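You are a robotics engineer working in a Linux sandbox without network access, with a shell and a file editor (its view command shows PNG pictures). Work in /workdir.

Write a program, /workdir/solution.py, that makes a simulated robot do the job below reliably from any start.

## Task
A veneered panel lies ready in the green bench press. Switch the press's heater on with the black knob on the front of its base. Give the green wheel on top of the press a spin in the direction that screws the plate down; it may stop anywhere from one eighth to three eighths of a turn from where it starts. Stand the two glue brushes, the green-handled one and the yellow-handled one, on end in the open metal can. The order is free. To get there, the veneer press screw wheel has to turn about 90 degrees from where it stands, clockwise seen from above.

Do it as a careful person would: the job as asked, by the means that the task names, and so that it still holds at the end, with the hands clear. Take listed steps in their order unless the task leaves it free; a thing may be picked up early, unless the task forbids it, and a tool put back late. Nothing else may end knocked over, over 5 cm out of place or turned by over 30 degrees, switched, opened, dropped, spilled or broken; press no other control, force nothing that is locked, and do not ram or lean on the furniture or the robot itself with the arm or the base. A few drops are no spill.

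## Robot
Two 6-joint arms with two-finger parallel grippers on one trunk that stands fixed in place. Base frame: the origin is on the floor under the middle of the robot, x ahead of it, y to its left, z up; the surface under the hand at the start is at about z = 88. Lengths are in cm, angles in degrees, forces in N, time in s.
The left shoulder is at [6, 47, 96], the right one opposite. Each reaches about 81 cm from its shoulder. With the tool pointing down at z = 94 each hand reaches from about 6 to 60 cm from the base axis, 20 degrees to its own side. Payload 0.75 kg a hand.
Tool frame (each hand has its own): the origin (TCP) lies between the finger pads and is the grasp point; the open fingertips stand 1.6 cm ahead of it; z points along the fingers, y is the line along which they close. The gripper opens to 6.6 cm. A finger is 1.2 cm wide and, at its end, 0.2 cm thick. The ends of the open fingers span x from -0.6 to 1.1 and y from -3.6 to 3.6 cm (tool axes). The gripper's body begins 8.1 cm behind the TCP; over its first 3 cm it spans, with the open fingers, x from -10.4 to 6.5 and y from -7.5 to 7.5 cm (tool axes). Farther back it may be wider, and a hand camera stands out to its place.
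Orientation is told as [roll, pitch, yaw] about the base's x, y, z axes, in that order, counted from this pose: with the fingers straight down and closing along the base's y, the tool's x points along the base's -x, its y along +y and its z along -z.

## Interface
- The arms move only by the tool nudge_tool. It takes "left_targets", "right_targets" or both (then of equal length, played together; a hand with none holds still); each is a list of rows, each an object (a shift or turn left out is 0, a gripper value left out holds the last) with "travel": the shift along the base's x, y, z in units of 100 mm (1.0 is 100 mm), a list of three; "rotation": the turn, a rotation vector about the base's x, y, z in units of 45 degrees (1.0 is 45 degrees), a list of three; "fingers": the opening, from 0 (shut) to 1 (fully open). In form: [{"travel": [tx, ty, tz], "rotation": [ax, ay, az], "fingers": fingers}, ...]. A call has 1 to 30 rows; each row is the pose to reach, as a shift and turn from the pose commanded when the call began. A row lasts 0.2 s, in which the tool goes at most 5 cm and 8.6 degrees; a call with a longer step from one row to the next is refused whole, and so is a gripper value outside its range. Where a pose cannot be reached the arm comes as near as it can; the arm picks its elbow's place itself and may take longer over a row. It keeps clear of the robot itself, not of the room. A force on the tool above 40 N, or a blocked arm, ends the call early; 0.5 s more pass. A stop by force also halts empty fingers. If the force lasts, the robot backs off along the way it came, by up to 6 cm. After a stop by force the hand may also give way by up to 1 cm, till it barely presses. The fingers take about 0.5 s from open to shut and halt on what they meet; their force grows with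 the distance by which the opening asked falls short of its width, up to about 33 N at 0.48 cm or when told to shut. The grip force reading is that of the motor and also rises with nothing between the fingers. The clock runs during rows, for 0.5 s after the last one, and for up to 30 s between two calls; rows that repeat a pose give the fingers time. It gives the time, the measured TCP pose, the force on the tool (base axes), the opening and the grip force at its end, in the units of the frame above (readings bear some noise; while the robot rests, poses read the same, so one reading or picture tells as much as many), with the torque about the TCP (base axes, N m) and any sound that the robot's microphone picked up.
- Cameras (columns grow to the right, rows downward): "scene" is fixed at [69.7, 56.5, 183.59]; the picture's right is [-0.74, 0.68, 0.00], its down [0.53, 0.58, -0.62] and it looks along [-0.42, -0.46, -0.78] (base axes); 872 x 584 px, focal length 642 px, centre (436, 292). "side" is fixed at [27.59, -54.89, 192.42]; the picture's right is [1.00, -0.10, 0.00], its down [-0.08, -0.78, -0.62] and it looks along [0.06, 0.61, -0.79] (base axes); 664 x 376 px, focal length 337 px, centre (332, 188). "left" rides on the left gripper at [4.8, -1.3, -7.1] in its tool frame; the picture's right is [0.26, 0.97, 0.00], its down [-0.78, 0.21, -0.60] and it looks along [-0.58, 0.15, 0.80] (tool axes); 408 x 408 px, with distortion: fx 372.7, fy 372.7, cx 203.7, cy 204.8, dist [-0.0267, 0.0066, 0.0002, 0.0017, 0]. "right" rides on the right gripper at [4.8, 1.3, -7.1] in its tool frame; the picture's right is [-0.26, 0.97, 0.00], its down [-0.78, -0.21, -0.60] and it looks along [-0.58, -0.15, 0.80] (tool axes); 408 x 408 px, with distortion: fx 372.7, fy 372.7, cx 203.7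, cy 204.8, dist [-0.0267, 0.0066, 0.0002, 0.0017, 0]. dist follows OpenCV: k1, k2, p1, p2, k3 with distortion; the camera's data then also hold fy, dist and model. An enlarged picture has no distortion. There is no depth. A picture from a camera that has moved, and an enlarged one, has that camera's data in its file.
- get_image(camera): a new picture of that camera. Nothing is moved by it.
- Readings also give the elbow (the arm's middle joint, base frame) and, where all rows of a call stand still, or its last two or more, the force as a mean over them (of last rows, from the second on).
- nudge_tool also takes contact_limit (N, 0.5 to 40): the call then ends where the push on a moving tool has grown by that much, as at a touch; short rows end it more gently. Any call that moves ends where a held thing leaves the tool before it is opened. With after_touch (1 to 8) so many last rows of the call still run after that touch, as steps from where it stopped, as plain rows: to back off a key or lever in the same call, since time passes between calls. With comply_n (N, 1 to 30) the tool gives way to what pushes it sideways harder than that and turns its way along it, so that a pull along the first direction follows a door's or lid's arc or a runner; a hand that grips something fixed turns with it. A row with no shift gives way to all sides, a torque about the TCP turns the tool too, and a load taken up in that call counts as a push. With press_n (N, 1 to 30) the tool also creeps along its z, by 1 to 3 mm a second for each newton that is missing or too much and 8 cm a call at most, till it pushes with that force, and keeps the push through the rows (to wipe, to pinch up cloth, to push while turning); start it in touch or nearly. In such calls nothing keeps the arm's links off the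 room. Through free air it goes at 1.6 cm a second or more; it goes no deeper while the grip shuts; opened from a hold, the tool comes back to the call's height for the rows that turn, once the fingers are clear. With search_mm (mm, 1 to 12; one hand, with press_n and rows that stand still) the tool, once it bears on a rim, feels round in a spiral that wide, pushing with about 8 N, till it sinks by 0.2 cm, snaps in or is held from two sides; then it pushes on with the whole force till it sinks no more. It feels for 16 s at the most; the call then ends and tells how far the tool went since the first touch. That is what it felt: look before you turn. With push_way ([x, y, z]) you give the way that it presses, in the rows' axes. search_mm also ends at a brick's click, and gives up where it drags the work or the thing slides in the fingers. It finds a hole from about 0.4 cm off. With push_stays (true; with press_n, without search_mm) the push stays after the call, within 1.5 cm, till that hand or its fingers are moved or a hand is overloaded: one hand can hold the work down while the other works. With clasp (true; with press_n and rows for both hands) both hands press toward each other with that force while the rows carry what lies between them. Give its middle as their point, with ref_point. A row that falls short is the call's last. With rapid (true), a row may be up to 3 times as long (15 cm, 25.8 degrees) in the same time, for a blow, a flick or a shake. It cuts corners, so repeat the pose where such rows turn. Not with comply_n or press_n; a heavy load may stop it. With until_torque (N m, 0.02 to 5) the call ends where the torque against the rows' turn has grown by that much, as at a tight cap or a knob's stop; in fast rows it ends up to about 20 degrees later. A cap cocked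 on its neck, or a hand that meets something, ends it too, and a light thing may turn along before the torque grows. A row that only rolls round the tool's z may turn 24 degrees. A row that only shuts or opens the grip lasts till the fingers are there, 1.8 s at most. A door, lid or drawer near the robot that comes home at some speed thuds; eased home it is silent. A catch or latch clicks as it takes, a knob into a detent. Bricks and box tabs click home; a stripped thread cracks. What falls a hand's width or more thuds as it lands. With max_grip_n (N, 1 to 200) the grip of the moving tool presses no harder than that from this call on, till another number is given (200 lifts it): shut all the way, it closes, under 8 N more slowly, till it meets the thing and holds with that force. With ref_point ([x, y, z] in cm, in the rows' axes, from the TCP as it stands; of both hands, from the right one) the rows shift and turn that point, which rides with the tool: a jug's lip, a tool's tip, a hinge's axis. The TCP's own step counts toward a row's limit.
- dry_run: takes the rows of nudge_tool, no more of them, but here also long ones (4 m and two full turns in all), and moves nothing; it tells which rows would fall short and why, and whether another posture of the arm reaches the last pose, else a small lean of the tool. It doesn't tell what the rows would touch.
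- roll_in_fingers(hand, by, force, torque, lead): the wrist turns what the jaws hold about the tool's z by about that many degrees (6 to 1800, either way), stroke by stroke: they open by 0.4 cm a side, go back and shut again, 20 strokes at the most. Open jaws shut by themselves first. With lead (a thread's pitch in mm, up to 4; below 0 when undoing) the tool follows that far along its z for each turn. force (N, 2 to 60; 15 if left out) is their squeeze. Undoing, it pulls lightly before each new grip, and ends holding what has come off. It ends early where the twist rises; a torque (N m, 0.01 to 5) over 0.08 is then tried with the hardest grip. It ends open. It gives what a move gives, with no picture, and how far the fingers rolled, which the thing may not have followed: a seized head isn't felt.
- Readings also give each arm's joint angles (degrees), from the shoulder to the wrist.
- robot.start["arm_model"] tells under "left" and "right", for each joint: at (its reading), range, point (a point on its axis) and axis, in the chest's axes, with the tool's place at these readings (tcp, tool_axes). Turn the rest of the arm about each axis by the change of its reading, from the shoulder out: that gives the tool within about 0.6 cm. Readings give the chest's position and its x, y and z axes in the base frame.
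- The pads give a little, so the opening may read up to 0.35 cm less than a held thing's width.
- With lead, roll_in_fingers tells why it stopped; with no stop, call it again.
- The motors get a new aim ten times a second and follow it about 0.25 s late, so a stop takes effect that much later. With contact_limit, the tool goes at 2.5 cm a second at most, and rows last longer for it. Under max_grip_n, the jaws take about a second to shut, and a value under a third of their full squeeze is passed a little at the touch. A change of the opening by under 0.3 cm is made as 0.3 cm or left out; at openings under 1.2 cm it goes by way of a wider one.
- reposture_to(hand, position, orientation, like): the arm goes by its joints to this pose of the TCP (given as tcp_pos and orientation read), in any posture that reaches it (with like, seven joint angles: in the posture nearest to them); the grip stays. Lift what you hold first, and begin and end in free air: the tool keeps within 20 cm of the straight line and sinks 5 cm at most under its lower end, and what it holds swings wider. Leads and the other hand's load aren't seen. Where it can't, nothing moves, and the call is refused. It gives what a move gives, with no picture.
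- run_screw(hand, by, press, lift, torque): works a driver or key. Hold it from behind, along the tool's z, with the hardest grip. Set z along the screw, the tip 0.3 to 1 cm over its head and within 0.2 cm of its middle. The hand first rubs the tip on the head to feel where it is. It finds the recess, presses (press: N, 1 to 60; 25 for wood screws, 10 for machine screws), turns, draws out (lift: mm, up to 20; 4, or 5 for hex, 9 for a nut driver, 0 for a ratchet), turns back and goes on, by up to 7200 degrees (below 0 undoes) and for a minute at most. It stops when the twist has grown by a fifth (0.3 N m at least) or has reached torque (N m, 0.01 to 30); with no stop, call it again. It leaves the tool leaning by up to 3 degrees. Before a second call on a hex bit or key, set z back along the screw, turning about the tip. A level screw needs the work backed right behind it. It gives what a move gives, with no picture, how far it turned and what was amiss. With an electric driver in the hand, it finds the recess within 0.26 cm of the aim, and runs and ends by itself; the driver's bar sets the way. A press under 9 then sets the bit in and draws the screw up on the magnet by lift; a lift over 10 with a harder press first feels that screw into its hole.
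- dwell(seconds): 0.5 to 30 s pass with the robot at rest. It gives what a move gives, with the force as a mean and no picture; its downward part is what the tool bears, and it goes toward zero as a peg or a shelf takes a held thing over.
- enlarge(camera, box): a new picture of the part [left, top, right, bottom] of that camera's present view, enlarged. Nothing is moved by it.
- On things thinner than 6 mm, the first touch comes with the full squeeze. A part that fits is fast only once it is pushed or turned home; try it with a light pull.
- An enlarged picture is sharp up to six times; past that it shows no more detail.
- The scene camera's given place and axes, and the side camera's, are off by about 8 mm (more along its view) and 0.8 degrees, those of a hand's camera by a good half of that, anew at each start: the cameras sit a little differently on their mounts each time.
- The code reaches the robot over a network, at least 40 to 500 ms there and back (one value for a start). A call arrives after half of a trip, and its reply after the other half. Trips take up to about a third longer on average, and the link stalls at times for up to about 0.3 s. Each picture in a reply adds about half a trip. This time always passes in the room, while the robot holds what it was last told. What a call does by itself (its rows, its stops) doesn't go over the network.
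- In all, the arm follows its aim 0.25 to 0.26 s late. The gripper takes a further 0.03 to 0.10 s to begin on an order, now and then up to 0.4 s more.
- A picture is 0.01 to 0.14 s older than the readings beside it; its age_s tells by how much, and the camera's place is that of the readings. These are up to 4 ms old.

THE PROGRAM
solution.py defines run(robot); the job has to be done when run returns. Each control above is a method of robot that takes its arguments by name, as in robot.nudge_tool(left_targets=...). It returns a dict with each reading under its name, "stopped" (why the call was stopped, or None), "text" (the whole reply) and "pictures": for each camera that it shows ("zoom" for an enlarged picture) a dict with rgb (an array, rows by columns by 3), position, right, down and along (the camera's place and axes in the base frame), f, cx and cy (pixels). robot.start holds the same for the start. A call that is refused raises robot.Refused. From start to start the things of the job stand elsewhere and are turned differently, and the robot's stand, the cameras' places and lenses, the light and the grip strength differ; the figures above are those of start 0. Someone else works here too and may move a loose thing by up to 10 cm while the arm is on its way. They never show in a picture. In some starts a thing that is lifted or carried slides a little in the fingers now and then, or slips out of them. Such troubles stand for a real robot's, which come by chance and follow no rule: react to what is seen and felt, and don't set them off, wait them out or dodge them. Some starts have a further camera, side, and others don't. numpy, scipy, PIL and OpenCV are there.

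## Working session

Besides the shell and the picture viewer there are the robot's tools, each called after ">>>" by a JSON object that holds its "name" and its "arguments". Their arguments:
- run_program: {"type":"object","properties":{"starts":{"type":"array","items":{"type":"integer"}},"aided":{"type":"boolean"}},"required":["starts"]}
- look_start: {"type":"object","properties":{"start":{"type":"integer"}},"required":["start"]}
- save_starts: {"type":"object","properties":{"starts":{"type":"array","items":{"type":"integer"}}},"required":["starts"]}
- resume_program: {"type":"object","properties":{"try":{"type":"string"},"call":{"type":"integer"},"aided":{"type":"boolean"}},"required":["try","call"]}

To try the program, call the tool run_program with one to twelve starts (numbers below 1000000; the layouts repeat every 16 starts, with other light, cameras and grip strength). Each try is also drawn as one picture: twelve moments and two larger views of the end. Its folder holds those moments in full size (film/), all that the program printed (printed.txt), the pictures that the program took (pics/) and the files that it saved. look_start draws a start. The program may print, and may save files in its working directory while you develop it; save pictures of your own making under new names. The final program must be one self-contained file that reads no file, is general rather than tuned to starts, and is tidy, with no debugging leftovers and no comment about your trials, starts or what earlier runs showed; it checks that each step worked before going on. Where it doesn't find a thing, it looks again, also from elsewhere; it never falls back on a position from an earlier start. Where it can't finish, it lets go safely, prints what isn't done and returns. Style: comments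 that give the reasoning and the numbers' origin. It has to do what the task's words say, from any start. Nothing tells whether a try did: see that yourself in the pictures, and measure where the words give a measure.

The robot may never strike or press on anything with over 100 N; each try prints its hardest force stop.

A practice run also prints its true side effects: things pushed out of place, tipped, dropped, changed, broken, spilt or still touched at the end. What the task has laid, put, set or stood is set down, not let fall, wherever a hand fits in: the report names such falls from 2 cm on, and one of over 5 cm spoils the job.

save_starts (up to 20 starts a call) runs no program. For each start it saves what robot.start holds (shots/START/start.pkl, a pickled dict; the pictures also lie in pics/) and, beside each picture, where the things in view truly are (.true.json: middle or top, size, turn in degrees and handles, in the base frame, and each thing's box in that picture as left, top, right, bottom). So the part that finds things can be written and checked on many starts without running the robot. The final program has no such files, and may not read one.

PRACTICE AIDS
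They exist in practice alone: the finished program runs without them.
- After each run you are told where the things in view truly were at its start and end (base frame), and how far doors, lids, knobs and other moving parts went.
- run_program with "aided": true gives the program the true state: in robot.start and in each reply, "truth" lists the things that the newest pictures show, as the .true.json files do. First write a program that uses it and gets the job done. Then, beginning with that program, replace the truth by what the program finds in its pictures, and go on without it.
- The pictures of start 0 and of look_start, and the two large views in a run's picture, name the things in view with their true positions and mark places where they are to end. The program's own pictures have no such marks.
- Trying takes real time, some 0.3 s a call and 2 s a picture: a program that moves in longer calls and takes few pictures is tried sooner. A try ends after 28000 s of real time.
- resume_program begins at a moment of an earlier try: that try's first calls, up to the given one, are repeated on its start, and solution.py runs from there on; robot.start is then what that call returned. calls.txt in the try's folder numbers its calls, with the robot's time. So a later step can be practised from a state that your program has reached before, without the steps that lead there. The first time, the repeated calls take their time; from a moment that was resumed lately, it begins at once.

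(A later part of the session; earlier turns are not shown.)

```bash
cd /workdir; cat src/a_head.py src/c_arm.py
```

```text
"""Turn the veneer press's wheel, switch its heater on and stand two glue brushes in the can.

The fixed cameras are a few centimetres off at the bench, and the hand lies up to 2 cm and
6 degrees from where its motors read it. So the fixed cameras only tell where to look. Each
grasp is aimed with the hand's own camera, from nearly the posture of the grasp, where the same
error lies on camera and fingers and drops out. Heights are found by touch.

Lengths are in cm, angles in degrees. A pose is (place of the TCP, matrix of the tool's axes).
"""
import functools
import operator
from collections import namedtuple

import cv2
import numpy as np

EX, EY, EZ = np.eye(3)
RATING = operator.itemgetter(0)  # candidates are kept as (score or cost, thing)
BENCH = 88.0  # from the task

# Sizes of the things, measured in enlarged pictures.
WHEEL_Z, RIM_RADIUS, RIM_TUBE = 122.3, 10.2, 0.8  # middle line and half thickness of the rim
CRANK_RADIUS, CRANK_HEIGHT = 7.2, 5.5  # the wheel's black handle: from the hub, over the rim
KNOB_FROM_WHEEL = np.array([-15.0, 13.0, -30.7])  # to the middle of the knob's white plate
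PLATE_HALF = 2.5
KNOB_FRONT = 2.7  # the knob's bar stands out this far from the plate
KNOB_ON = 45.0  # the pointer stands at -45 for off and at its stop, +45, for on
CAN_RADIUS, CAN_MOUTH = 6.0, 5.75  # outer and inner edge of the rim
CAN_FLOOR, CAN_TOP = BENCH + 0.5, BENCH + 11.0
BRUSH_LENGTH, HANDLE_LENGTH = 19.5, 13.0  # then 3 cm of ferrule and 3.5 cm of bristles
BRUSH_Z = BENCH + 0.6  # axis of a lying brush
HANDLE_HALF = {"green": 0.70, "yellow": 0.80}  # half the handles' widths
HANDLE_LEVEL = {"green": 0.15, "yellow": 0.7}  # a handle's layer is above this, wood's is below
HANDLE_HEIGHT, HANDLE_ROUND = 1.0, 0.35  # and the radius of their edges


class Trouble(Exception):
    """An attempt cannot go on; the text tells why."""


# ---------------------------------------------------------------------------------- geometry

def turn(vector):
    """Matrix of a rotation vector in degrees."""
    return cv2.Rodrigues(np.radians(np.asarray(vector, float)))[0]


def turn_between(start, end):
    """Rotation vector, in degrees, that takes one set of axes to another."""
    return np.degrees(cv2.Rodrigues(end @ start.T)[0].ravel())


def unit(vectors):
    return vectors / np.linalg.norm(vectors, axis=-1, keepdims=True)


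def heading(azimuth):
    """Level unit vector(s) for azimuth(s) counted from +x toward +y."""
    a = np.radians(azimuth)
    return np.stack([np.cos(a), np.sin(a), np.zeros_like(a)], -1)


def azimuth_of(vector):
    return np.degrees(np.arctan2(vector[1], vector[0]))


def wrap(angle):
    return (angle + 180) % 360 - 180


def at_height(point, z):
    return np.array([point[0], point[1], z])


def level_distance(a, b):
    return np.hypot(a[0] - b[0], a[1] - b[1])


def tool_axes(azimuth, tilt):
    """Fingers tilted from straight down toward an azimuth, the camera on their near side."""
    return turn(EZ * azimuth) @ turn(-EY * tilt) @ np.diag([-1.0, 1.0, -1.0])


def overhand_axes(azimuth, tilt):
    """The same with the camera on the far side, which is on top of tilted fingers."""
    return tool_axes(azimuth, tilt) @ turn(EZ * 180)


def carried(pose, points):
    """Base-frame places of points that are given in the tool frame."""
    return pose[0] + points @ pose[1].T


def shifted(pose, by):
    return pose[0] + by, pose[1]


def lattice(xs, ys, zs):
    return np.array([(x, y, z) for x in xs for y in ys for z in zs], float)


def raster(centre, across, down, reach, step):
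    """A square raster of points in the plane that two unit vectors span."""
    ticks = np.arange(-reach, reach + step / 2, step)
    return centre + ticks[None, :, None] * across + ticks[:, None, None] * down


# ------------------------------------------------------------------------- shape of the hand

# Sections of a finger as (z, x from, x to, y from, y to; y from its pad), and the hull of rail,
# camera, motor and wrist: from the task's figures and from pictures of the hand.
FINGER = ((1.6, -0.2, 0.85, 0.0, 0.15), (-0.5, -0.9, 1.3, 0.1, 0.95), (-2.5, -1.5, 1.9, 0.3, 1.8),
          (-5.0, -2.4, 2.7, 0.5, 2.6))
HAND_BODY = np.concatenate([
    lattice((-1.8, 2.0), np.linspace(-7.5, 7.5, 7), (-8.1, -10.8)),
    lattice((4.8, 6.5), (-2.5, 0.0, 2.5), (-7.0, -9.0)),
    lattice((-10.4,), (-2.2, 2.2), (-9.5,)), lattice((-11.8,), (-2.2, 2.2), (-12.0,)),
    lattice((-7.0,), (-2.2, 2.2), (-11.3, -14.0)),
    lattice((-4.0, 3.0), (-3.5, 3.5), (-14.0, -18.0, -22.0))])
FULLY_OPEN = 6.6
PAD = np.array([0.3, 0.0, 1.1])  # middle of the fingertips' pads


def finger_points(opening, side):
    return np.array([(x, side * (opening / 2 + out), z) for z, x0, x1, y0, y1 in FINGER
                     for x in (x0, x1) for out in (y0, y1)])


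@functools.lru_cache(None)
def hand_points(opening):
    return np.concatenate([finger_points(opening, 1), finger_points(opening, -1), HAND_BODY])


# ------------------------------------------------------------------------------ what is where

def gap_to_cylinder(points, axis, radius, bottom, top):
    out = np.hypot(points[:, 0] - axis[0], points[:, 1] - axis[1]) - radius
    over = np.maximum(points[:, 2] - top, bottom - points[:, 2])
    return (np.hypot(np.maximum(out, 0), np.maximum(over, 0))
            + np.minimum(np.maximum(out, over), 0)).min()


def gap_to_box(points, half_x, half_y, top):
    out = np.c_[abs(points[:, :2]) - [half_x, half_y], points[:, 2] - top]
    return (np.linalg.norm(np.maximum(out, 0), axis=1) + np.minimum(out.max(1), 0)).min()


def gap_to_brush(points, brush):
    along = np.clip((points - brush.centre) @ brush.way, -BRUSH_LENGTH / 2, BRUSH_LENGTH / 2)
    return np.linalg.norm(points - brush.centre - along[:, None] * brush.way, axis=1).min() - 0.9


class Room:
    """The latest known places of the things, and how far points are from them."""

    def __init__(self):
        self.wheel = None
        self.crank_start = None  # azimuth of the wheel's handle before it is turned
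        self.can = None
        self.lying = {}
        self.standing = {}
        self.seen_standing = set()

    def move_can(self, place):
        """Note a new place of the can; what stands in it goes along."""
        place = at_height(place, CAN_TOP)
        self.standing = {colour: Brush(brush.centre + place - self.can, brush.way)
                         for colour, brush in self.standing.items()}
        self.can = place

    def press_gap(self, points):
        if self.wheel is None:
            return np.inf
        local = points - at_height(self.wheel, 0)
        # Base, platen, frame, and the wheel with its handle.
        return min(gap_to_box(local, 15, 19, 96), gap_to_box(local, 13, 15, 105),
                   gap_to_box(local, 3.5, 20.5, 121),
                   gap_to_cylinder(points, self.wheel, 11.2, 120.5, 129))

    def can_gap(self, points):
        if self.can is None:
            return np.inf
        return gap_to_cylinder(points, self.can, CAN_RADIUS, 0, CAN_TOP)

    def standing_gap(self, points):
        return min((gap_to_brush(points, brush) for brush in self.standing.values()),
                   default=np.inf)

    def gap(self, points):
        return min(self.press_gap(points), self.can_gap(points), self.standing_gap(points))


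# -------------------------------------------------------------------------------------- arms

# From robot.start["arm_model"]: lengths of upper arm, forearm and hand, the angle by which the
# upper arm leads its joint's reading, and the ranges of the six joints.
UPPER_ARM, FOREARM, HAND, LEAD = 30.59, 30.0, 20.0, 11.27
JOINT_LOW = np.array([-175, -104, 2, -175, -105, -175.0])
JOINT_HIGH = np.array([175, 70, 178, 175, 126, 175.0])
ROW_SHIFT, ROW_TURN, CALL_ROWS = 3.5, 7.5, 30  # a row may take 5 cm and 8.6 degrees
NOTHING = np.zeros((0, 3))


class Arm:
    """Kinematics, moves and the camera of one arm."""

    def __init__(self, robot, side):
        self.robot, self.side = robot, side
        self.mirror = 1 if side == "right" else -1
        self.shoulder = np.array([6.0, -47.0 * self.mirror, 96.0])
        self.reply = robot.start
        self.home = self.pose
        self.load = NOTHING  # points of what the fingers hold, in the tool frame
        self.finger_views = [(Picture(robot.start["pictures"][side]), self.pose)]
        self.camera_shift = camera_shift(self.finger_views)

    @property
    def pose(self):
        roll, pitch, yaw = self.reply[self.side + "_orientation"]
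        axes = turn(EZ * yaw) @ turn(EY * pitch) @ turn(EX * roll) @ tool_axes(0, 0)
        return np.array(self.reply[self.side + "_tcp_pos"], float), axes

    @property
    def joints(self):
        return np.array(self.reply[self.side + "_joint angles"], float)[[0, 1, 3, 4, 5, 6]]

    @property
    def opening(self):
        return self.reply[self.side + "_grip_width"]

    def pose_at(self, q):
        upper, fore = np.radians([q[1] + LEAD, q[1] + q[2]])
        swing = turn(EZ * q[0] * self.mirror)
        axes = (swing @ turn(EY * (q[1] + q[2])) @ turn(EZ * q[3] * self.mirror)
                @ turn(EY * q[4]) @ turn(EZ * q[5] * self.mirror))
        wrist = swing @ [UPPER_ARM * np.sin(upper) + FOREARM * np.sin(fore), 0,
                         UPPER_ARM * np.cos(upper) + FOREARM * np.cos(fore)]
        return self.shoulder + wrist + HAND * axes[:, 2], axes

    def forearm(self, q):
        """Points on the underside and the flanks of the forearm, which is about 8 cm thick."""
        upper, fore = np.radians([q[1] + LEAD, q[1] + q[2]])
        axis = (UPPER_ARM * np.array([np.sin(upper), 0, np.cos(upper)])
                + np.linspace(0, FOREARM, 9)[:, None, None] * [np.sin(fore), 0, np.cos(fore)])
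        points = axis + 4 * np.array([EY, -EY, [np.cos(fore), 0, -np.sin(fore)]])
        return self.shoulder + points.reshape(-1, 3) @ turn(EZ * q[0] * self.mirror).T

    def forearm_gap(self, room, *poses):
        return room.gap(np.concatenate([self.forearm(self.joints_for(pose)) for pose in poses]))

    def joints_for(self, pose):
        """Joint angles with the elbow up and the wrist bent as at the start, or None."""
        wrist = pose[0] - HAND * pose[1][:, 2] - self.shoulder
        span = np.linalg.norm(wrist)
        if not 5 < span < UPPER_ARM + FOREARM:
            return None
        swing = azimuth_of(wrist)
        upper = np.degrees(
            np.arctan2(np.hypot(wrist[0], wrist[1]), wrist[2])
            - np.arccos((UPPER_ARM ** 2 + span ** 2 - FOREARM ** 2) / (2 * UPPER_ARM * span)))
        bend = np.degrees(
            np.arccos((span ** 2 - UPPER_ARM ** 2 - FOREARM ** 2) / (2 * UPPER_ARM * FOREARM)))
        rest = (turn(EZ * swing) @ turn(EY * (upper + bend))).T @ pose[1]
        q = np.array([swing * self.mirror, upper - LEAD, bend + LEAD,
                      self.mirror * azimuth_of(rest[:, 2]),
                      np.degrees(np.arccos(np.clip(rest[2, 2], -1, 1))),
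                      self.mirror * azimuth_of([-rest[2, 0], rest[2, 1]])])
        return q if min((q - JOINT_LOW).min(), (JOINT_HIGH - q).min()) > 5 else None

    def strain(self, *poses):
        """How awkward a run of poses is: 0 is easy, infinite is out of reach.

        A stretched elbow turns the joints' friction into large force readings, and a straight
        wrist has to spin round for small moves.
        """
        qs = [self.joints_for(pose) for pose in poses]
        if any(q is None or q[2] < 33 or q[4] < 10 for q in qs):
            return np.inf
        leap = abs(np.diff(qs, axis=0)).max(initial=0)
        if leap > 90:
            return np.inf
        return leap / 60 + max(max(0, 55 - q[2]) / 10 + max(0, 30 - q[4]) / 10
                               + max(0, q[4] - 112) / 10 + max(0, abs(q[3]) - 140) / 15
                               + max(0, abs(q[5]) - 155) / 10 for q in qs)

    def follow(self, poses, opening=None, rest=0, step=ROW_SHIFT, **options):
        """Go through poses; False if the robot stopped on the way.

        Rows count from the last command, and are given here from the measured pose. So what the
        soft joints fell short by is added to the command.
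        """
        path = [self.pose]
        for place, axes in poses:
            last_place, last_axes = path[-1]
            shift, swing = place - last_place, turn_between(last_axes, axes)
            count = int(max(np.linalg.norm(shift) / step, np.linalg.norm(swing) / ROW_TURN)) + 1
            path += [(last_place + shift * k / count, turn(swing * k / count) @ last_axes)
                     for k in range(1, count + 1)]
        path += [path[-1]] * rest
        for first in range(0, len(path) - 1, CALL_ROWS):
            base_place, base_axes = path[first]
            rows = [{"travel": ((place - base_place) / 10).tolist(),
                     "rotation": (turn_between(base_axes, axes) / 45).tolist()}
                    for place, axes in path[first + 1:first + 1 + CALL_ROWS]]
            if opening is not None:
                rows[0]["fingers"] = min(1.0, opening / FULLY_OPEN)
            self.reply = self.robot.nudge_tool(**{self.side + "_targets": rows}, **options)
            if self.reply["stopped"]:
                return False
        return True

    def go(self, *poses, **options):
        """A move through free air, where a stop means trouble, and so does falling far short."""
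        if not self.follow(poses, **options):
            raise Trouble(self.reply["stopped"])
        if np.linalg.norm(self.pose[0] - poses[-1][0]) > 5:  # the soft joints explain up to 4 cm
            raise Trouble("the arm did not get there")

    def settle(self, pose, within):
        for _ in range(3):
            if np.linalg.norm(self.pose[0] - pose[0]) > within:
                self.go(pose, step=1.0, rest=1)

    def set_fingers(self, opening, **options):
        """A stop on force halts empty fingers part way, which would pass for a grip: ask again."""
        for _ in range(3):
            if self.follow([self.pose], opening, rest=2, **options):
                return

    def travel(self, pose, room, opening=None):
        """A long move, even in the joints, and bowed out where that would pass too near things."""
        start, end = self.joints, self.joints_for(pose)
        if end is None:
            raise Trouble("out of reach")
        hull = np.concatenate([hand_points(FULLY_OPEN), self.load])

        def joint_path(bow, count):
            t = np.linspace(0, 1, count)[:, None]
            return start + t * (end - start) + 4 * t * (1 - t) * bow

        def gap(q):
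            if min((q - JOINT_LOW).min(), (JOINT_HIGH - q).min(), q[2] - 25, q[4] - 5) < 0:
                return -np.inf
            points = carried(self.pose_at(q), hull)
            over_clutter = points[:, 2].min() - BENCH - 8
            return min(room.gap(np.concatenate([points, self.forearm(q)])), over_clutter)

        wanted = min(4.0, gap(start), gap(end)) - 0.5
        bows = np.random.default_rng(0).normal(size=(150, 6)) * [15, 15, 15, 25, 15, 25]
        best = (-np.inf, np.zeros(6))
        for bow in bows * np.linspace(0, 1.2, len(bows))[:, None]:
            least = min(gap(q) for q in joint_path(bow, 25)[1:-1])
            best = max(best, (least, bow), key=RATING)
            if least >= wanted:
                break
        poses = [self.pose]
        for between in map(self.pose_at, joint_path(best[1], 300)):
            if (np.linalg.norm(between[0] - poses[-1][0]) > 0.85 * ROW_SHIFT
                    or np.linalg.norm(turn_between(poses[-1][1], between[1])) > 0.85 * ROW_TURN):
                poses.append(between)
        self.go(*poses[1:], pose, opening=opening)

    def snap(self):
        """A picture of the hand's camera, with that camera's true place."""
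        data = self.robot.get_image(camera=self.side)["pictures"][self.side]
        if len(self.finger_views) < 3 and self.opening > FULLY_OPEN - 0.1:
            self.finger_views.append((Picture(data), self.pose))
            self.camera_shift = camera_shift(self.finger_views)
        return Picture(data, self.pose[1] @ self.camera_shift)

    def blanked(self, picture):
        """The picture without the fingers and what they hold."""
        for points in (finger_points(self.opening, 1), finger_points(self.opening, -1), self.load):
            if len(points):
                picture.hide(carried(self.pose, points))
        return picture

    def look(self):
        return self.blanked(self.snap())

    def aimed(self, target, axes, sight, distance):
        """The pose with these axes whose camera sees a place along a line of the tool frame."""
        camera = np.array([4.8, 1.3 * self.mirror, -7.1])  # from the task
        return target - axes @ (camera + distance * unit(sight)), axes

    def view_pose(self, target, room, views):
        """The easiest free pose that shows a place between the open fingertips, or None.

        views are the tool's axes to choose from, the best first.
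        """
        sight = np.array([-0.48, -0.14 * self.mirror, 0.87])
        options = []
        for rank, axes in enumerate(views):
            for nearer in (0.0, 4.0, 8.0):
                pose = self.aimed(target, axes, sight, 37 - nearer)
                strain, points = self.strain(pose), carried(pose, hand_points(FULLY_OPEN))
                if strain < np.inf and min(room.gap(points), self.forearm_gap(room, pose),
                                           points[:, 2].min() - BENCH - 8) > 4:
                    options.append((strain + 0.7 * rank + nearer / 4, pose))
        return min(options, key=RATING, default=(np.inf, None))[1]

    def withdraw(self):
        """Loosen the grip and leave whatever the hand is near, back along the fingers."""
        self.load = NOTHING
        self.set_fingers(max(self.opening, 3.3), max_grip_n=200)
        place, axes = self.pose
        self.follow([(place - 8 * axes[:, 2] + 2 * EZ, axes)], step=1.5)

    def park(self, room):
        """Back to where the arm started; if the way is barred, it stays clear where it is."""
        try:
            if np.linalg.norm(self.pose[0] - self.home[0]) > 3:
                self.travel(self.home, room, FULLY_OPEN)
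        except Trouble:
            self.withdraw()

    def unload(self, newtons):
        """Ease a downward push. The arm yields 1 mm a newton; its friction keeps it in place."""
        self.follow([shifted(self.pose, 0.1 * newtons * EZ)])

    def feel_down(self, depth):
        """Creep down until the hand bears on something; False if it finds nothing that deep.

        The joints' friction would set off a stop on force, whereas pressing leaves it out.
        """
        start = self.pose[0][2]
        while start - self.pose[0][2] < depth:
            before = self.pose[0][2]
            self.follow([self.pose], rest=7, press_n=6, push_way=[0, 0, -1])
            if before - self.pose[0][2] < 0.2:
                return True
        return False
```

```bash
cd /workdir; cat src/b_vision.py
```

```text
# ---------------------------------------------------------------------------------- pictures

class Picture:
    """One picture with its camera. Whatever is read outside it or behind the hand is NaN."""

    def __init__(self, data, shift=0.0):
        self.data = data
        self.eye = np.asarray(data["position"], float) + shift
        self.axes = np.array([data["right"], data["down"], data["along"]], float)
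        # In logarithms, exposure and colour cast only add constants, which contrasts cancel.
        rgb = np.asarray(data["rgb"], np.float32)
        red, green, blue = np.moveaxis(np.log(rgb + 15), -1, 0)
        bright = np.log(rgb.mean(2) + 20)
        self.layers = {"bright": bright, "dark": -bright,
                       "green": green - np.maximum(red, blue),
                       "yellow": np.minimum(red, green) - blue,
                       "warm": red - blue,
                       "hollow": blue - red - 0.3 * bright,
                       "wood": rgb[..., 0] - rgb[..., 2]}

    def project(self, points):
        data = self.data
        local = (points - self.eye) @ self.axes.T
        depth = np.where(local[..., 2] > 0.5, local[..., 2], np.nan)
        x, y = local[..., 0] / depth, local[..., 1] / depth
        if data.get("dist") is not None:
            k1, k2, p1, p2, k3 = data["dist"]
            r = np.minimum(x * x + y * y, 1.0)  # the polynomial folds back far outside the view
            radial = 1 + r * (k1 + r * (k2 + r * k3))
            x, y = (x * radial + 2 * p1 * x * y + p2 * (r + 2 * x * x),
                    y * radial + p1 * (r + 2 * y * y) + 2 * p2 * x * y)
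        focal_y = data.get("fy") or data["f"]
        return np.stack([data["cx"] + data["f"] * x, data["cy"] + focal_y * y], -1) - 0.5

    def hide(self, points):
        """Blank what lies behind the convex hull of some points."""
        pixels = self.project(points)
        pixels = pixels[~np.isnan(pixels[:, 0])].round().astype(np.int32)
        if not len(pixels):
            return
        mask = np.zeros(self.layers["bright"].shape, np.uint8)
        cv2.fillConvexPoly(mask, cv2.convexHull(pixels), 1)
        mask = cv2.dilate(mask, np.ones((9, 9), np.uint8)) > 0
        for layer in self.layers.values():
            layer[mask] = np.nan

    def read_pixels(self, layer, pixels):
        rows = np.nan_to_num(pixels, nan=-9.0).astype(np.float32).reshape(-1, pixels.shape[-2], 2)
        values = cv2.remap(self.layers[layer], rows, None, cv2.INTER_LINEAR,
                           borderMode=cv2.BORDER_CONSTANT, borderValue=float("nan"))
        return values.reshape(pixels.shape[:-1])

    def read(self, layer, points):
        return self.read_pixels(layer, self.project(points))


def seen_mean(values, least=0.3):
    """Mean over the last axis of what is in view, made small where little of it is."""
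    return np.nansum(values, -1) / np.maximum((~np.isnan(values)).sum(-1),
                                              least * values.shape[-1])


def camera_shift(views):
    """How far a hand camera sits from its given place, in the tool frame.

    Pictures of the open, dark fingers tell it: their edges, moved by the right amount, have
    the brighter side outward all along. Three ever finer rasters are searched.
    """
    tip = np.array([[0.85, 3.45, 1.6], [0.85, 3.3, 1.6], [-0.17, 3.3, 1.6]])
    edges = ((tip[0] + [0.45, 0.78, -2.0], tip[0]), (tip[1], tip[2]),
             (tip[2], tip[2] + [-0.81, 0.23, -2.5]))
    points = np.concatenate([np.linspace(a, b, 14)[1:-1] for a, b in edges])
    ways = np.repeat([unit(b - a) for a, b in edges], 12, 0)
    points, ways = np.r_[points, points * [1, -1, 1]], np.r_[ways, -ways * [1, -1, 1]]
    shift = np.zeros(3)
    for reach, count, gap in ((1.0, 21, 4.0), (0.12, 13, 1.5), (0.02, 7, 1.5)):
        ticks = np.linspace(-reach, reach, count)
        score = 0.0
        for picture, pose in views:
            tried = shift + lattice(ticks, ticks, 2 * ticks) @ views[0][0].axes @ views[0][1][1]
            along = (picture.project(carried(pose, points + 0.05 * ways))
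                     - picture.project(carried(pose, points)))
            inward = unit(along[:, ::-1] * [1, -1]) * gap
            pixels = picture.project(carried(pose, points - tried[:, None]))
            contrast = (picture.read_pixels("bright", pixels - inward)
                        - picture.read_pixels("bright", pixels + inward))
            score = score + np.tanh(np.nan_to_num(contrast)).mean(1)
        shift = tried[score.argmax()]
    return shift


def fit_outline(picture, layer, model, spread, reaches, least_step):
    """Move a model until its outline lies on the edges where a layer falls off outward.

    model(x) gives points on the middle line of the thing's edge, their tangents (anticlockwise
    as seen) and the edge's radius. x starts at zero and is drawn back to it by `spread`, its
    standard deviations. Each round looks `reach` cm to both sides of the outline.
    Returns x and, for each point, 1 if it lies on an edge, 0 if not, NaN if it is out of view.
    """
    def outline(x):
        points, tangents, radius = model(x)
        outward = unit(np.cross(points - picture.eye, tangents))
        return points + np.reshape(radius, (-1, 1)) * outward, outward

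    spread = np.asarray(spread, float)
    x = np.zeros(len(spread))
    ticks = np.linspace(-1, 1, 41)
    for reach in reaches:
        points, outward = outline(x)
        pixels = picture.project(points)
        normal = picture.project(points + np.reshape(reach, (-1, 1)) * outward) - pixels
        span = np.maximum(np.linalg.norm(normal, axis=1), 5.0)
        normal = np.nan_to_num(unit(normal))
        profile = picture.read_pixels(
            layer, pixels[:, None] + ticks[:, None] * (normal * span[:, None])[:, None])
        steps = np.nan_to_num(profile[:, :-8] - profile[:, 8:])
        peak = steps.max(1, keepdims=True)
        near_peak = abs(np.arange(33) - steps.argmax(1)[:, None]) < 8
        weights = np.clip(steps - 0.6 * peak, 0, None) * near_peak + 1e-9
        edges = pixels + normal * (span * (weights @ ticks[4:-4]) / weights.sum(1))[:, None]
        in_view = ~np.isnan(profile[:, 16:25]).any(1)
        used = in_view & (peak[:, 0] > least_step)

        def misses(tried):
            return np.nan_to_num(((picture.project(outline(tried)[0]) - edges) * normal).sum(1))

        for _ in range(5):  # Gauss-Newton; far-off edges belong to other things and count less
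            miss = misses(x)
            slopes = np.stack([misses(x + d) - miss for d in np.diag(spread) * 1e-3]) * 1e3
            trust = used / (1 + (miss / np.nan_to_num(0.2 * span, nan=1.0)) ** 2)
            x = x - spread * np.linalg.solve((slopes * trust) @ slopes.T + np.eye(len(x)),
                                             (slopes * trust) @ miss + x / spread)
    return x, np.where(in_view, used & (abs(misses(x)) < 2.0), np.nan)


def best_shift(picture, layer, inside, outside, shifts):
    """The shift of a pattern at which a layer is higher inside than outside at most points."""
    contrast = (picture.read(layer, inside + shifts[:, None])
                - picture.read(layer, outside + shifts[:, None]))
    score = seen_mean(np.tanh(4 * contrast), 0.5)
    return shifts[score.argmax()], score.max()


def find_circle(picture, layer, guess, reach, inner, outer):
    """Middle and score of the best level circle at the guess's height."""
    ring = heading(np.arange(0, 360, 7.5))
    for step in (0.45, 0.1):
        centres = raster(guess, EX, EY, reach, step).reshape(-1, 3)
        guess, score = best_shift(picture, layer, inner * ring, outer * ring, centres)
        reach = 1.5 * step
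    return guess, score


def fit_ring(picture, layer, guess, radius, tube, error):
    """Middle of a ring that looks level but for the camera's error, and what shows of it."""
    angles = np.arange(0, 360, 5.0)

    def model(x):
        tilt = turn([x[3], x[4], 0]).T
        return guess + x[:3] + radius * heading(angles) @ tilt, heading(angles + 90) @ tilt, tube

    x, found = fit_outline(picture, layer, model, (3, 3, error / 2, error, error),
                           (1.2, 0.7, 0.4, 0.3), 0.15)
    return guess + x[:3], found


# --------------------------------------------------------------------- the things in pictures

def find_can(picture, guess, reach):
    """Middle of the can's mouth in a hand's picture, or None.

    Its inside is greyer and darker than what lies around it. It may seem 3 cm too high or low.
    """
    best = (0.65, None)
    for rise in (0.0, -2.0, 2.0):
        centre, _ = find_circle(picture, "hollow", guess + rise * EZ, reach,
                                CAN_MOUTH - 0.5, CAN_MOUTH + 0.7)
        centre, found = fit_ring(picture, "dark", centre, CAN_MOUTH, 0.0, 3.0)
        if np.nansum(found) >= 12 and abs(centre[2] - guess[2]) < 4.5:
            score = seen_mean(found, 0.22) + np.nansum(found) / 500
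            best = max(best, (score, centre), key=RATING)
    return best[1]


def spot_wheel(picture):
    """Middle and score of the best green disc of the wheel's size, anywhere within reach."""
    return find_circle(picture, "green", np.array([55.0, 5.0, WHEEL_Z]), 38,
                       RIM_RADIUS + 0.2, RIM_RADIUS + 1.7)


def crank_scores(picture):
    """For each degree of azimuth about the hub: how well the wheel's handle shows there, 0 to 1."""
    centre, score = spot_wheel(picture)
    if score < 0.3:
        return np.zeros(360)
    centre, _ = fit_ring(picture, "green", centre, RIM_RADIUS, RIM_TUBE, 1.0)
    # The handle is a dark post with brighter flanks. Its top may blend into a dark floor, so it
    # is the bright disc in front of its foot that tells where it stands along the line of sight.
    feet = centre + CRANK_RADIUS * heading(np.arange(360.0))[:, None]
    posts = feet + np.linspace(0.6, CRANK_HEIGHT - 0.3, 10)[:, None] * EZ
    across = unit(np.cross(posts - picture.eye, EZ))
    left, inner_left, inner_right, right = (picture.read("bright", posts + out * across)
                                            for out in (-1.4, -0.35, 0.35, 1.4))
    post = seen_mean(np.tanh(2 * np.minimum(left - inner_left, right - inner_right)), 0.8)
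    downward = unit(np.cross(feet - picture.eye, across[:, :1]))
    foot = (picture.read("bright", feet + np.array([[0.9], [1.2]]) * downward)
            - picture.read("bright", feet - np.array([[0.3], [0.6]]) * downward))
    return np.clip(post, 0, 1) * (0.6 + 0.4 * seen_mean(np.tanh(2 * foot)))


def crank_azimuth(pictures):
    """Azimuth of the wheel's handle that fits all these pictures best, or None."""
    score = sum(crank_scores(picture) for picture in pictures)
    if score.max() < 0.3:
        return None
    apart = wrap(np.arange(360.0) - score.argmax())
    weights = np.clip(score - 0.7 * score.max(), 0, None) * (abs(apart) < 25)
    return score.argmax() + weights @ apart / weights.sum()


def find_crank(picture, guess, reach):
    """Foot of the wheel's handle as the hand sees it from the side, or None."""
    heights = np.linspace(0.7, CRANK_HEIGHT - 0.6, 12)
    radii = np.interp(heights, (0, 3.2), (0.6, 0.9))  # it is slimmer at the foot
    left = unit(np.cross(EZ, guess - picture.eye))
    ends = np.array([-0.3, 0.0, 0.3])[:, None] * left
    post = np.concatenate([heights[:, None] * EZ, heights[:, None] * EZ,
                           CRANK_HEIGHT * EZ + ends, ends])
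    counts = (12, 12, 3, 3)
    outward = np.repeat([left, -left, EZ, -EZ], counts, 0)
    radius = np.r_[radii, radii, np.full(6, 0.1)]
    edge = post + radius[:, None] * outward
    ticks = np.arange(-reach, reach + 0.1, 0.3)
    shifts = lattice(ticks[::4], ticks, ticks) @ np.array([np.cross(left, EZ), left, EZ])
    foot, _ = best_shift(picture, "dark", edge - 0.35 * outward, edge + 0.35 * outward,
                         guess + shifts)
    tangents = np.repeat([-EZ, EZ, left, -left], counts, 0)

    def model(x):
        lean = turn(x[3] * np.cross(left, EZ)).T
        return foot + x[:3] + post @ lean, tangents @ lean, radius

    x, found = fit_outline(picture, "dark", model, (2, 2, 2, 4), (0.6, 0.4, 0.25), 0.2)
    return foot + x[:3] if seen_mean(found, 0.5) > 0.7 else None


def find_plate(picture, guess, axes):
    """Middle and axes (x into the press) of the white square behind the knob, or None."""
    plane = raster(guess, axes[:, 1], axes[:, 2], 9.0, 0.1)
    view = picture.read("bright", plane)
    if np.isnan(view).mean() > 0.95:
        return None
    view = np.where(np.isnan(view), np.nanmedian(view), view).astype(np.float32)
    matches = []
    for scale in np.arange(0.75, 1.35, 0.05):  # the plate may be nearer or farther than thought
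        half = int(32 * scale)
        v, u = np.mgrid[-half:half + 1, -half:half + 1] * 0.1 / scale
        pattern = (np.maximum(abs(u), abs(v)) < PLATE_HALF) & (np.hypot(u, v) > 1.5)
        _, match, _, (column, row) = cv2.minMaxLoc(
            cv2.matchTemplate(view, pattern.astype(np.float32), cv2.TM_CCOEFF_NORMED))
        sight = plane[row + half, column + half] - picture.eye
        matches.append((match, picture.eye + sight / scale))
    centre = max(matches, key=RATING)[1]
    outward = np.repeat([EY, -EY, EZ, -EZ], 24, 0)
    tangents = np.cross(outward, EX)
    square = PLATE_HALF * (outward + np.tile(np.linspace(-0.92, 0.92, 24), 4)[:, None] * tangents)

    def model(x):
        tried = turn(x[3:]) @ axes
        return centre + x[:3] + square @ tried.T, tangents @ tried.T, 0.0

    x, found = fit_outline(picture, "bright", model, (2, 2, 2, 4, 4, 4), (0.5, 0.25, 0.15), 0.2)
    return (centre + x[:3], turn(x[3:]) @ axes) if np.nansum(found) >= 45 else None


def pointer_angle(picture, plate, axes):
    """Angle of the white line on the knob's bar, clockwise from straight up, or None."""
    angles = np.arange(-70.0, 71.0)
    way = np.array([turn(axes[:, 0] * angle) @ axes[:, 2] for angle in angles])[:, None]
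    line = plate - KNOB_FRONT * axes[:, 0] + np.linspace(0.35, 0.85, 6)[:, None] * way
    aside = 0.27 * np.cross(way, axes[:, 0])
    flanks = (picture.read("bright", line + aside) + picture.read("bright", line - aside)) / 2
    score = seen_mean(picture.read("bright", line) - flanks, 1.0)
    weights = np.clip(score - 0.7 * score.max(), 0, None)
    return weights @ angles / weights.sum() if score.max() > 0.5 else None


Brush = namedtuple("Brush", "centre way")  # way: unit vector from the handle toward the bristles


def brush_points(brush):
    return brush.centre + np.linspace(-0.5, 0.5, 14)[:, None] * BRUSH_LENGTH * brush.way


def reversed_brush(brush):
    """The same handle with the bristles at its other end."""
    return Brush(brush.centre - (BRUSH_LENGTH - HANDLE_LENGTH) * brush.way, -brush.way)


def pointed_brush(picture, brush):
    """The brush with its bristles at the ferrule's end, and how sure that is, from 0 to 2.

    The grey ferrule is some 0.45 less warm than the wood beside it; past the butt there is only
    wood. Either end tells the direction, and an end that is hidden has no vote.
    """
    along = HANDLE_LENGTH - BRUSH_LENGTH / 2 + np.linspace(0.5, 2.5, 9)[:, None]
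    aside = 2.0 * np.cross(EZ, brush.way)
    votes = []
    for centre, way in (brush, reversed_brush(brush)):
        ferrule = centre + 0.4 * EZ + along * way
        wood = np.fmax(picture.read("warm", ferrule + aside), picture.read("warm", ferrule - aside))
        votes.append(seen_mean(np.sign(wood - picture.read("warm", ferrule) - 0.2), 1.0))
    return (brush if votes[0] >= votes[1] else reversed_brush(brush)), abs(votes[0] - votes[1])


def spot_brush(picture, colour, guess, reach):
    """The best strip of a handle's size and colour on the bench, as a rough Brush and a score."""
    step = 0.3
    plane = raster(guess, EX, EY, reach + HANDLE_LENGTH / 2, step)
    view = picture.read(colour, plane)
    in_view = (~np.isnan(view)).astype(np.float32)
    view = np.nan_to_num(view)
    v, u = np.mgrid[-25:26, -25:26] * step
    best = (-np.inf, guess, EX)
    for way in heading(np.arange(0, 180, 4.0)):
        along, across = u * way[0] + v * way[1], v * way[0] - u * way[1]
        means = []
        for offset in (-1.8, 1.8, 0.0):
            strip = (np.clip((HANDLE_LENGTH / 2 - abs(along)) / step + 0.5, 0, 1)
                     * np.clip((0.45 - abs(across - offset)) / step + 0.5, 0, 1))
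            strip = (strip / strip.sum()).astype(np.float32)
            total, share = (cv2.filter2D(image, -1, strip, borderType=cv2.BORDER_CONSTANT)
                            for image in (view, in_view))
            means.append(np.where(share > 0.4, total / np.maximum(share, 0.4), np.nan))
        # Weighted by the share in view, the strip does not slip under a finger or off the picture.
        score = np.nan_to_num(means[2] - np.maximum(means[0], means[1])) * (0.7 + 0.3 * share)
        if score.max() > best[0]:
            best = (score.max(), plane.reshape(-1, 3)[score.argmax()], way)
    score, middle, way = best
    brush = Brush(middle + (BRUSH_LENGTH - HANDLE_LENGTH) / 2 * way, way)
    return pointed_brush(picture, brush)[0], score


def fit_brush(picture, colour, rough):
    """The Brush that fits the handle's outline, or None unless both sides and an end show.

    The handle is a box with rounded edges: an inner box, grown by the rounding's radius.
    """
    stations = np.linspace(1.2, HANDLE_LENGTH - 0.8, 16)[:, None] - BRUSH_LENGTH / 2
    offsets = np.linspace(-0.25, 0.25, 6)[:, None]
    counts = (16, 16, 6, 6)

    def placed(x):
        rise = rough.way[2] + np.radians(x[4])
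        return Brush(start + x[:3], unit(heading(azimuth_of(rough.way) + x[3]) + rise * EZ))

    def model(x):
        centre, way = placed(x)
        left = unit(np.cross(EZ, way))
        half = HANDLE_HALF[colour] + x[5] - HANDLE_ROUND
        up = (HANDLE_HEIGHT / 2 - HANDLE_ROUND) * EZ

        def edge(middle, outward, depth):
            """The inner box's upper or lower edge, whichever stands out as seen."""
            middle = middle + depth * outward
            return middle - up * np.tanh(((picture.eye - middle) @ outward))[:, None]

        sides = [edge(centre + stations * way, side * left, half) for side in (-1, 1)]
        butt = edge(centre + offsets * left, -way, BRUSH_LENGTH / 2 - HANDLE_ROUND)
        neck = centre + (HANDLE_LENGTH - BRUSH_LENGTH / 2) * way + 0.5 * EZ + offsets * left
        return (np.concatenate(sides + [butt, neck]),
                np.repeat([way, -way, -left, left], counts, 0),
                np.repeat([HANDLE_ROUND] * 3 + [0.0], counts))

    reaches = [np.repeat(sides_and_ends, (32, 12))
               for sides_and_ends in ((1.2, 2.5), (0.7, 1.5), (0.5, 0.8), (0.4, 0.4))]
    # A shaded flank is richer in colour than the top, and can lure the outline to one side.
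    for aside in (0.0, 0.45, -0.45):
        start = rough.centre + aside * np.cross(EZ, rough.way)
        x, found = fit_outline(picture, colour, model, (3, 3, 1.5, 10, 3, 0.03), reaches, 0.12)
        end_shows = max(seen_mean(found[32:38], 1.0), seen_mean(found[38:], 1.0)) > 0.6
        if end_shows and seen_mean(found[:32], 0.3) > 0.75:
            return placed(x)
    return None


def find_standing(picture, colour, can):
    """The brush of that colour that stands on the can's floor and leans on its rim, or None.

    All places of the foot and of the touch on the rim are tried, with either end down. The
    handle's colour has to show inside the can, which a brush that lies near it cannot do.
    """
    floor = raster(np.zeros(3), EX, EY, 5.0, 0.5).reshape(-1, 3)
    feet = at_height(can, can[2] + CAN_FLOOR - CAN_TOP) + floor[np.linalg.norm(floor, axis=1) < 5.1]
    along = np.linspace(0.6, HANDLE_LENGTH - 0.6, 14)[:, None]
    best = (0.0, None)
    for rest in can + (CAN_MOUTH - 0.7) * heading(np.arange(0, 360, 4.0)):
        up = unit(rest - feet)
        for sign, handle in ((-1, along), (1, BRUSH_LENGTH - along)):
            points = feet[:, None] + handle * up[:, None]
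            sight = points - picture.eye
            aside = 1.4 * unit(np.cross(sight, up[:, None]))
            flanks = np.fmax(picture.read(colour, points + aside),
                             picture.read(colour, points - aside))
            excess = picture.read(colour, points) - np.fmax(flanks + 0.12, HANDLE_LEVEL[colour])
            # What lies under the rim shows only through the mouth.
            crossing = picture.eye + sight * (can[2] - picture.eye[2]) / sight[..., 2:]
            under = points[..., 2] < can[2]
            hidden = under & (np.linalg.norm(crossing - can, axis=-1) > CAN_MOUTH)
            matches = np.where(hidden, np.nan, np.tanh(8 * excess))
            score = np.nansum(matches, 1) * (np.nansum(matches * under, 1) > 1.5)
            if score.max() > best[0]:
                k = score.argmax()
                best = score.max(), Brush(feet[k] + BRUSH_LENGTH / 2 * up[k], -sign * up[k])
    return best[1] if best[0] > 4.5 else None
```

```bash
cd /workdir; cat src/z_dev.py; cat mk.sh tr.sh ev.sh rs_tail.py t31.py tv.py; ls runs/035_start160 runs/035_start160/pics | head -120; cat runs/035_start160/printed.txt
```

```text
# ---- development harness
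import pickle, traceback, time
np.set_printoptions(precision=2, suppress=True, linewidth=250)
def note(*a):
    open('trace.txt', 'a').write(' '.join(x if isinstance(x, str) else ('%.2f' % x if isinstance(x, float) else str(x)) for x in a).replace('array', '').replace('  ', ' ') + '\n')
DEV = {'n': 0, 'log': [], 'draw': 0, 'truth': {}}
class Proxy:
    def __init__(s, r):
        s.r = r; s.start = r.start; s.Refused = r.Refused; s.keep(r.start)
    def keep(s, rep):
        for t in rep.get('truth') or []: DEV['truth'][t['name']] = t
    def get_image(s, camera):
        DEV['n'] += 1; rep = s.r.get_image(camera=camera); s.keep(rep)
        B = [(t['name'][0], t['centre'], t.get('yaw'), t.get('tilt'), round(t['foot_top_z'][1] - t['foot_top_z'][0], 1)) for t in rep.get('truth') or [] if 'brush' in t['name'] or t['name'] == 'boiler can']
        note('#%d' % DEV['n'], 'pic', camera, str(B).replace(', ', ' ') if B and B != DEV.get('B') else ''); DEV['B'] = B
        return rep
    def nudge_tool(s, **kw):
        DEV['n'] += 1; rep = s.r.nudge_tool(**kw); h = 'left' if 'left_targets' in kw else 'right'
        fr = [f.name for f in traceback.extract_stack()[:-1] if f.name not in ('follow', 'go')][-1]
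        o = ' '.join('%s=%s' % (k, v) for k, v in kw.items() if 'targets' not in k and k != 'push_way')
        heard = [x for x in rep['text'].split('\n') if x.startswith('heard')]
        note('#%d' % DEV['n'], fr, h[0], 't%.0f' % rep['clock'], 'n%d' % len(kw[h + '_targets']), 'p', np.array(rep[h + '_tcp_pos']), 'F', np.array(rep[h + '_wrist_force']).round().astype(int), 'w', rep[h + '_grip_width'],
             'q', np.array(rep[h + '_joint angles'])[[0, 1, 3, 4, 5, 6]].round().astype(int), str(o or ''), ('STOP ' + rep['stopped'][:110]) if rep['stopped'] else '', *heard)
        return rep
    def __getattr__(s, k):
        def f(**kw):
            DEV['n'] += 1; note('#%d' % DEV['n'], k); return getattr(s.r, k)(**kw)
        return f
def wrap_log(name, show=lambda a, r: r):
    f = globals()[name]
    def g(*a, **k):
        r = f(*a, **k); note('   ', name, *[x for x in a if isinstance(x, str)], '->', str(show(a, r)).replace('\n', '').replace('Brush(centre=', '').replace('way=', '').replace('np.int64', '').replace('np.float64', '')); return r
    globals()[name] = g
_fit = fit_outline
def fit_outline(picture, layer, model, spread, reaches, least):
    x, found = _fit(picture, layer, model, spread, reaches, least)
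    P, T, r = model(x); P = P + np.reshape(r, (-1, 1)) * unit(np.cross(P - picture.eye, T))
    im = picture.__dict__.setdefault('im', np.array(picture.data['rgb'])[:, :, ::-1].copy())
    for u, f in zip(picture.project(P), found):
        if not np.isnan(u[0]) and abs(u).max() < 2000: cv2.circle(im, tuple((u * 16).astype(int).tolist()), 20, (255, 255, 0) if np.isnan(f) else (255, 0, 255) if f else (0, 0, 255), -1, cv2.LINE_AA, 4)
    cv2.imwrite('fit%03d.jpg' % DEV['n'], im); DEV['fit'] = '| x %s on %d/%d' % (x[3:], np.nansum(found), (~np.isnan(found)).sum()); return x, found
_look = Arm.snap
def look(s):
    p = _look(s); DEV['log'].append(dict(n=DEV['n'], data=p.data, side=s.side, pose=s.pose, w=s.opening, shift=s.camera_shift, load=s.load, truth=dict(DEV['truth']), q=s.joints,
                                         by=[f.name for f in traceback.extract_stack()[:-1] if f.name != 'look'][-1])); return p
Arm.snap = look
wf = lambda a, r: str(r) + DEV.get('fit', '')
wrap_log('camera_shift'); wrap_log('find_can', wf); wrap_log('fit_brush', wf); wrap_log('spot_brush', lambda a, r: (r[0].centre, round(azimuth_of(r[0].way)), round(float(r[1]), 2)))
wrap_log('find_crank', wf); wrap_log('plan_crank'); wrap_log('find_plate', lambda a, r: wf(a, r and (r[0], turn_between(np.eye(3), r[1]))))
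wrap_log('crank_azimuth'); wrap_log('approach_crank'); wrap_log('pointer_angle'); wrap_log('plan_grip'); wrap_log('spot_things', lambda a, r: (a[1].wheel, a[1].can)); wrap_log('spot_can', lambda a, r: a[1].can); wrap_log('wheel_state'); wrap_log('pointed_brush', lambda a, r: r[1])
wrap_log('look_past_brush', lambda a, r: (a[2].tilt, r[1].tilt))
for _n in ('find_standing', 'grey_around', 'lower_into_can'):
    if _n in globals(): wrap_log(_n)
_print = print
def print(*a): note('PRINT', *a); _print(*a)
_achieved = achieved
def achieved(name, *a):
    if ('wheel' in name and 'w' not in PARTS) or ('heater' in name and 'k' not in PARTS) or ('brush' in name and 'b' not in PARTS): return True
    return _achieved(name, *a)
_let_go = let_go
def let_go(arm, up):
    arm.look(); _let_go(arm, up)
_lower = lower_into_can
def lower_into_can(arm, room, colour, grip, p, sure):
    note('    aim ->', 'az %.0f cost %.1f centre-can %s sure %s' % (p.azimuth, p.cost, (p.brush.centre - room.can)[:2], sure)); return _lower(arm, room, colour, grip, p, sure)
_fixed = fixed_pictures
def fixed_pictures(robot):
    P = _fixed(robot)
    if 'n' in PARTS: P.pop('side', None)
    if 'x' in PARTS: P = {k: Picture(dict(p.data, rgb=np.array(p.data['rgb']) * 0)) for k, p in P.items()}
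    return P
_run = run
def run(robot):
    try: _run(Proxy(robot))
    except Exception: note(traceback.format_exc()); print(traceback.format_exc().splitlines()[-1])
    finally: pickle.dump(DEV['log'], open('log.pkl', 'wb'))
#!/bin/bash
cd /workdir; cat src/[a-y]_*.py > final.py
if [ "$1" = final ]; then cp final.py solution.py; else cat final.py src/z_dev.py > solution.py; echo "PARTS='${1:-wkb}'" >> solution.py; fi
python3 -m py_compile solution.py && wc -l solution.py
#!/bin/bash
# tr.sh RUN [from] [to]: compact trace
sed -n "/^#${2:-1} /,/^#${3:-9999} /p" runs/$1/trace.txt | grep -v -E "camera_shift|pic (scene|side) $|pic (right|left) $" | sed -E "s/ +/ /g; s/\(\[ ?/[/g; s/\]\)/]/g; s/, / /g; s/ 0\)/)/g; s/stopped in row/row/; s/\(right hand\): //" | cut -c1-${W:-170}
#!/bin/bash
# ev.sh RUN: where the can moved, stops, troubles
python3 - "$1" <<'P'
import re,sys
last=None
for line in open('runs/%s/trace.txt'%sys.argv[1]):
    m=re.search(r"\('b' (\[.*?\]) (\S+)",line)
    if m:
        c=[float(x) for x in m[1][1:-1].split()]
        if last and max(abs(a-b) for a,b in zip(c,last))>0.35: print(line.split()[0],'can',m[1],m[2],end='; ')
        if not last or max(abs(a-b) for a,b in zip(c,last))>0.35: last=c
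    if line.startswith('#'): n=line.split()[0]
    if 'STOP' in line: print(n,line.split()[1],line[line.index('STOP'):].strip()[:90],end='; ')
    elif 'heard' in line: print(n,line[line.index('heard'):].strip()[:40],end='; ')
    if 'PRINT' in line: print(n,line.strip()[-45:])
P

def show(robot, tag):
    t = {}
    for cam in ('scene', 'right'):
        r = robot.get_image(camera=cam)['truth']; r = r['things'] if isinstance(r, dict) and 'things' in r else r
        t.update({x['name']: x for x in r})
    can = np.array(t['boiler can']['centre']); o = ''
    for n in ('glue brush', 'hide glue brush'):
        if n in t and t[n]['centre'][2] > 92:
            b = t[n]; w = heading(b['yaw']) * np.cos(np.radians(b['tilt'])) + EZ * np.sin(np.radians(b['tilt'])); w = w * np.sign(w[2])
            c = np.array(b['centre']) - can; f = c - 9.75 * w
            o += ' %s c[%.1f %.1f] z%.1f foot[%.1f %.1f] lean %.0f to %.0f' % (n[0], c[0], c[1], b['centre'][2], f[0], f[1], np.degrees(np.arccos(w[2])), azimuth_of(w))
    print(tag, 'can', can[:2], o)
    return t

def run(robot):
    robot.start['pictures'] = robot.get_image(camera='right')['pictures']
    arm = Arm(robot, 'right')
    t = show(robot, 'start'); can = np.array(t['boiler can']['centre'])
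    n = min(('glue brush', 'hide glue brush'), key=lambda n: level_distance(t[n]['centre'], arm.pose[0]) if n in t else 99)
    up = unit(at_height(np.array(t[n]['centre']) - can, 0))
    print('y axis', arm.pose[1][:, 1].round(2), 'z axis', arm.pose[1][:, 2].round(2), 'F', arm.reply['right_wrist_force'])
    arm.unload(6)
    place, axes = arm.pose
    for opening in (2.2, 3.2, 4.4, 5.5, FULLY_OPEN):
        arm.set_fingers(opening); show(robot, 'w%.1f' % opening)
    place = place + 1.2 * axes[:, 1] * (axes[:, 1] @ up)
    arm.follow([(place, axes), (place - 2.5 * axes[:, 2], axes)], step=0.5); show(robot, 'back')
    arm.follow([(place - 7 * axes[:, 2] + rise * EZ, axes) for rise in (0, 9)], step=2.0); show(robot, 'away')
exec(open('tv.py').read())
import glob,json,os
from multiprocessing import Pool
def ld(f):
    d=json.load(open(f[:-4]+'.json')); d['rgb']=cv2.imread(f)[:,:,::-1].copy(); return d
END=dict(zip(range(128,152),[84,87.7,84.1,87.3,89.8,87.9,90,83,86.4,86.2,84.4,87,91.4,80.3,89.7,92.5,85.9,82.8,85.5,89.6,84,91.1,0,77.2]))
jobs=[]
for d in sorted(glob.glob('runs/02[4]_*')+glob.glob('runs/03[12]_*')):
    s=int(d.split('start')[1]); sc=sorted(glob.glob(d+'/pics/*scene.png')); si=sorted(glob.glob(d+'/pics/*side.png'))
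    for k in (0,3,4):
        if k<len(sc): jobs.append((s,k,[sc[k]]+si[k:k+1],180-(END[s] if k else 0)))
seen=set()
for d in sorted(glob.glob('shots/*'))+sorted(glob.glob('runs/*')):
    s=int(d.split('/')[-1].split('start')[-1]); f=sorted(glob.glob(d+'/pics/000_s*.png'))
    if s in seen or s>=128 or not f or (d.startswith('runs') and not os.path.exists(d+'/pics/000_right.png')): continue
    seen.add(s); jobs.append((s,0,f,180))
def one(j):
    s,k,fs,t=j; P=[Picture(ld(f)) for f in fs]; S=[crank_scores(p) for p in P]
    r=[]
    for sub in [[0],[1],[0,1]] if len(S)>1 else [[0],None,[0]]:
        if sub is None: r+=[np.nan,np.nan]; continue
        score=sum(S[i] for i in sub); apart=wrap(np.arange(360.0)-score.argmax()); w=np.clip(score-0.7*score.max(),0,None)*(abs(apart)<25)
        r+=[wrap(score.argmax()+w@apart/max(w.sum(),1e-9)-t),score.max()]
    return [s,k]+r
with Pool() as P: R=np.array(P.map(one,jobs))
print(len(R),'no side',np.isnan(R[:,4]).sum())
for c,n in ((2,'scene'),(4,'side'),(6,'both')):
    for k in (0,1):
        m=(R[:,1]>0)==k; print(n,'after' if k else 'start','mean %.1f sd %.1f max %.1f | score min %.2f med %.2f'%(np.nanmean(R[m,c]),np.nanstd(R[m,c]),np.nanmax(abs(R[m,c])),np.nanmin(R[m,c+1]),np.nanmedian(R[m,c+1])))
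print(R[(abs(R[:,2])>7)|(abs(R[:,4])>7)|(R[:,3]<0.35)|(R[:,5]<0.35)])
import pickle,sys,time
for f in ('a_head','b_vision'): exec(open(f'src/{f}.py').read())
DRAW=[]
_fit=fit_outline
def fit_outline(picture,layer,model,spread,reaches,least):
    x,found=_fit(picture,layer,model,spread,reaches,least)
    P,T,r=model(x); P=P+np.reshape(r,(-1,1))*unit(np.cross(P-picture.eye,T))
    im=np.array(picture.data['rgb'])[:,:,::-1].copy(); m=np.isnan(picture.layers['bright']); im[m]=im[m]*0.6+np.array([70,0,0])
    for u,f in zip(picture.project(P),found):
        if not np.isnan(u[0]): cv2.circle(im,tuple((u*16).astype(int).tolist()),22,(255,255,0) if np.isnan(f) else (255,0,255) if f else (0,0,255),-1,cv2.LINE_AA,4)
    DRAW.append(im); fit_outline.last=(x,found); return x,found
def show(cols=6,h=260,out='my/t.png'):
    ims=[cv2.resize(i,(h,h),interpolation=cv2.INTER_AREA) for i in DRAW]
    ims+=[np.zeros((h,h,3),np.uint8)]*(-len(ims)%cols); cv2.imwrite(out,np.vstack([np.hstack(ims[i:i+cols]) for i in range(0,len(ims),cols)]))
def handpic(e,mount,side):
    pose=e['R' if side=='right' else 'L']; w=e['wR' if side=='right' else 'wL']
    p=Picture(e['cam'],pose[1]@mount)
    for s in (1,-1): p.hide(carried(pose,finger_points(w,s)))
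    return p
np.set_printoptions(precision=2,suppress=True,linewidth=200)
runs/035_start160:
calls.txt
film
film.png
pics
printed.txt
solution.py

runs/035_start160/pics:
000_left.json
000_left.png
000_right.json
000_right.png
000_scene.json
000_scene.png
000_side.json
000_side.png
001_scene.json
001_scene.png
002_side.json
002_side.png
003_scene.json
003_scene.png
004_side.json
004_side.png
006_left.json
006_left.png
009_left.json
009_left.png
020_scene.json
020_scene.png
021_side.json
021_side.png
023_left.json
023_left.png
026_left.json
026_left.png
028_left.json
028_left.png
031_left.json
031_left.png
033_left.json
033_left.png
035_left.json
035_left.png
038_left.json
038_left.png
045_left.json
045_left.png
050_scene.json
050_scene.png
051_side.json
051_side.png
054_right.json
054_right.png
057_right.json
057_right.png
059_right.json
059_right.png
062_right.json
062_right.png
067_right.json
067_right.png
079_right.json
079_right.png
081_right.json
081_right.png
089_right.json
089_right.png
108_right.json
108_right.png
112_right.json
112_right.png
114_right.json
114_right.png
120_right.json
120_right.png
122_right.json
122_right.png
128_right.json
128_right.png
131_right.json
131_right.png
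136_right.json
136_right.png
139_right.json
139_right.png
145_right.json
145_right.png
148_right.json
148_right.png
153_right.json
153_right.png
156_right.json
156_right.png
161_right.json
161_right.png
163_right.json
163_right.png
169_right.json
169_right.png
171_right.json
171_right.png
Trouble in standing the yellow brush in the can: it does not lie where it was seen
Trouble in standing the yellow brush in the can: it does not lie where it was seen
Trouble in standing the yellow brush in the can: it does not lie where it was seen
Trouble in standing the yellow brush in the can: it does not lie where it was seen
Trouble in standing the yellow brush in the can: it does not lie where it was seen
Trouble in standing the yellow brush in the can: it does not lie where it was seen
Trouble in standing the yellow brush in the can: it does not lie where it was seen
Trouble in standing the yellow brush in the can: it does not lie where it was seen
Not done: standing the yellow brush in the can
```

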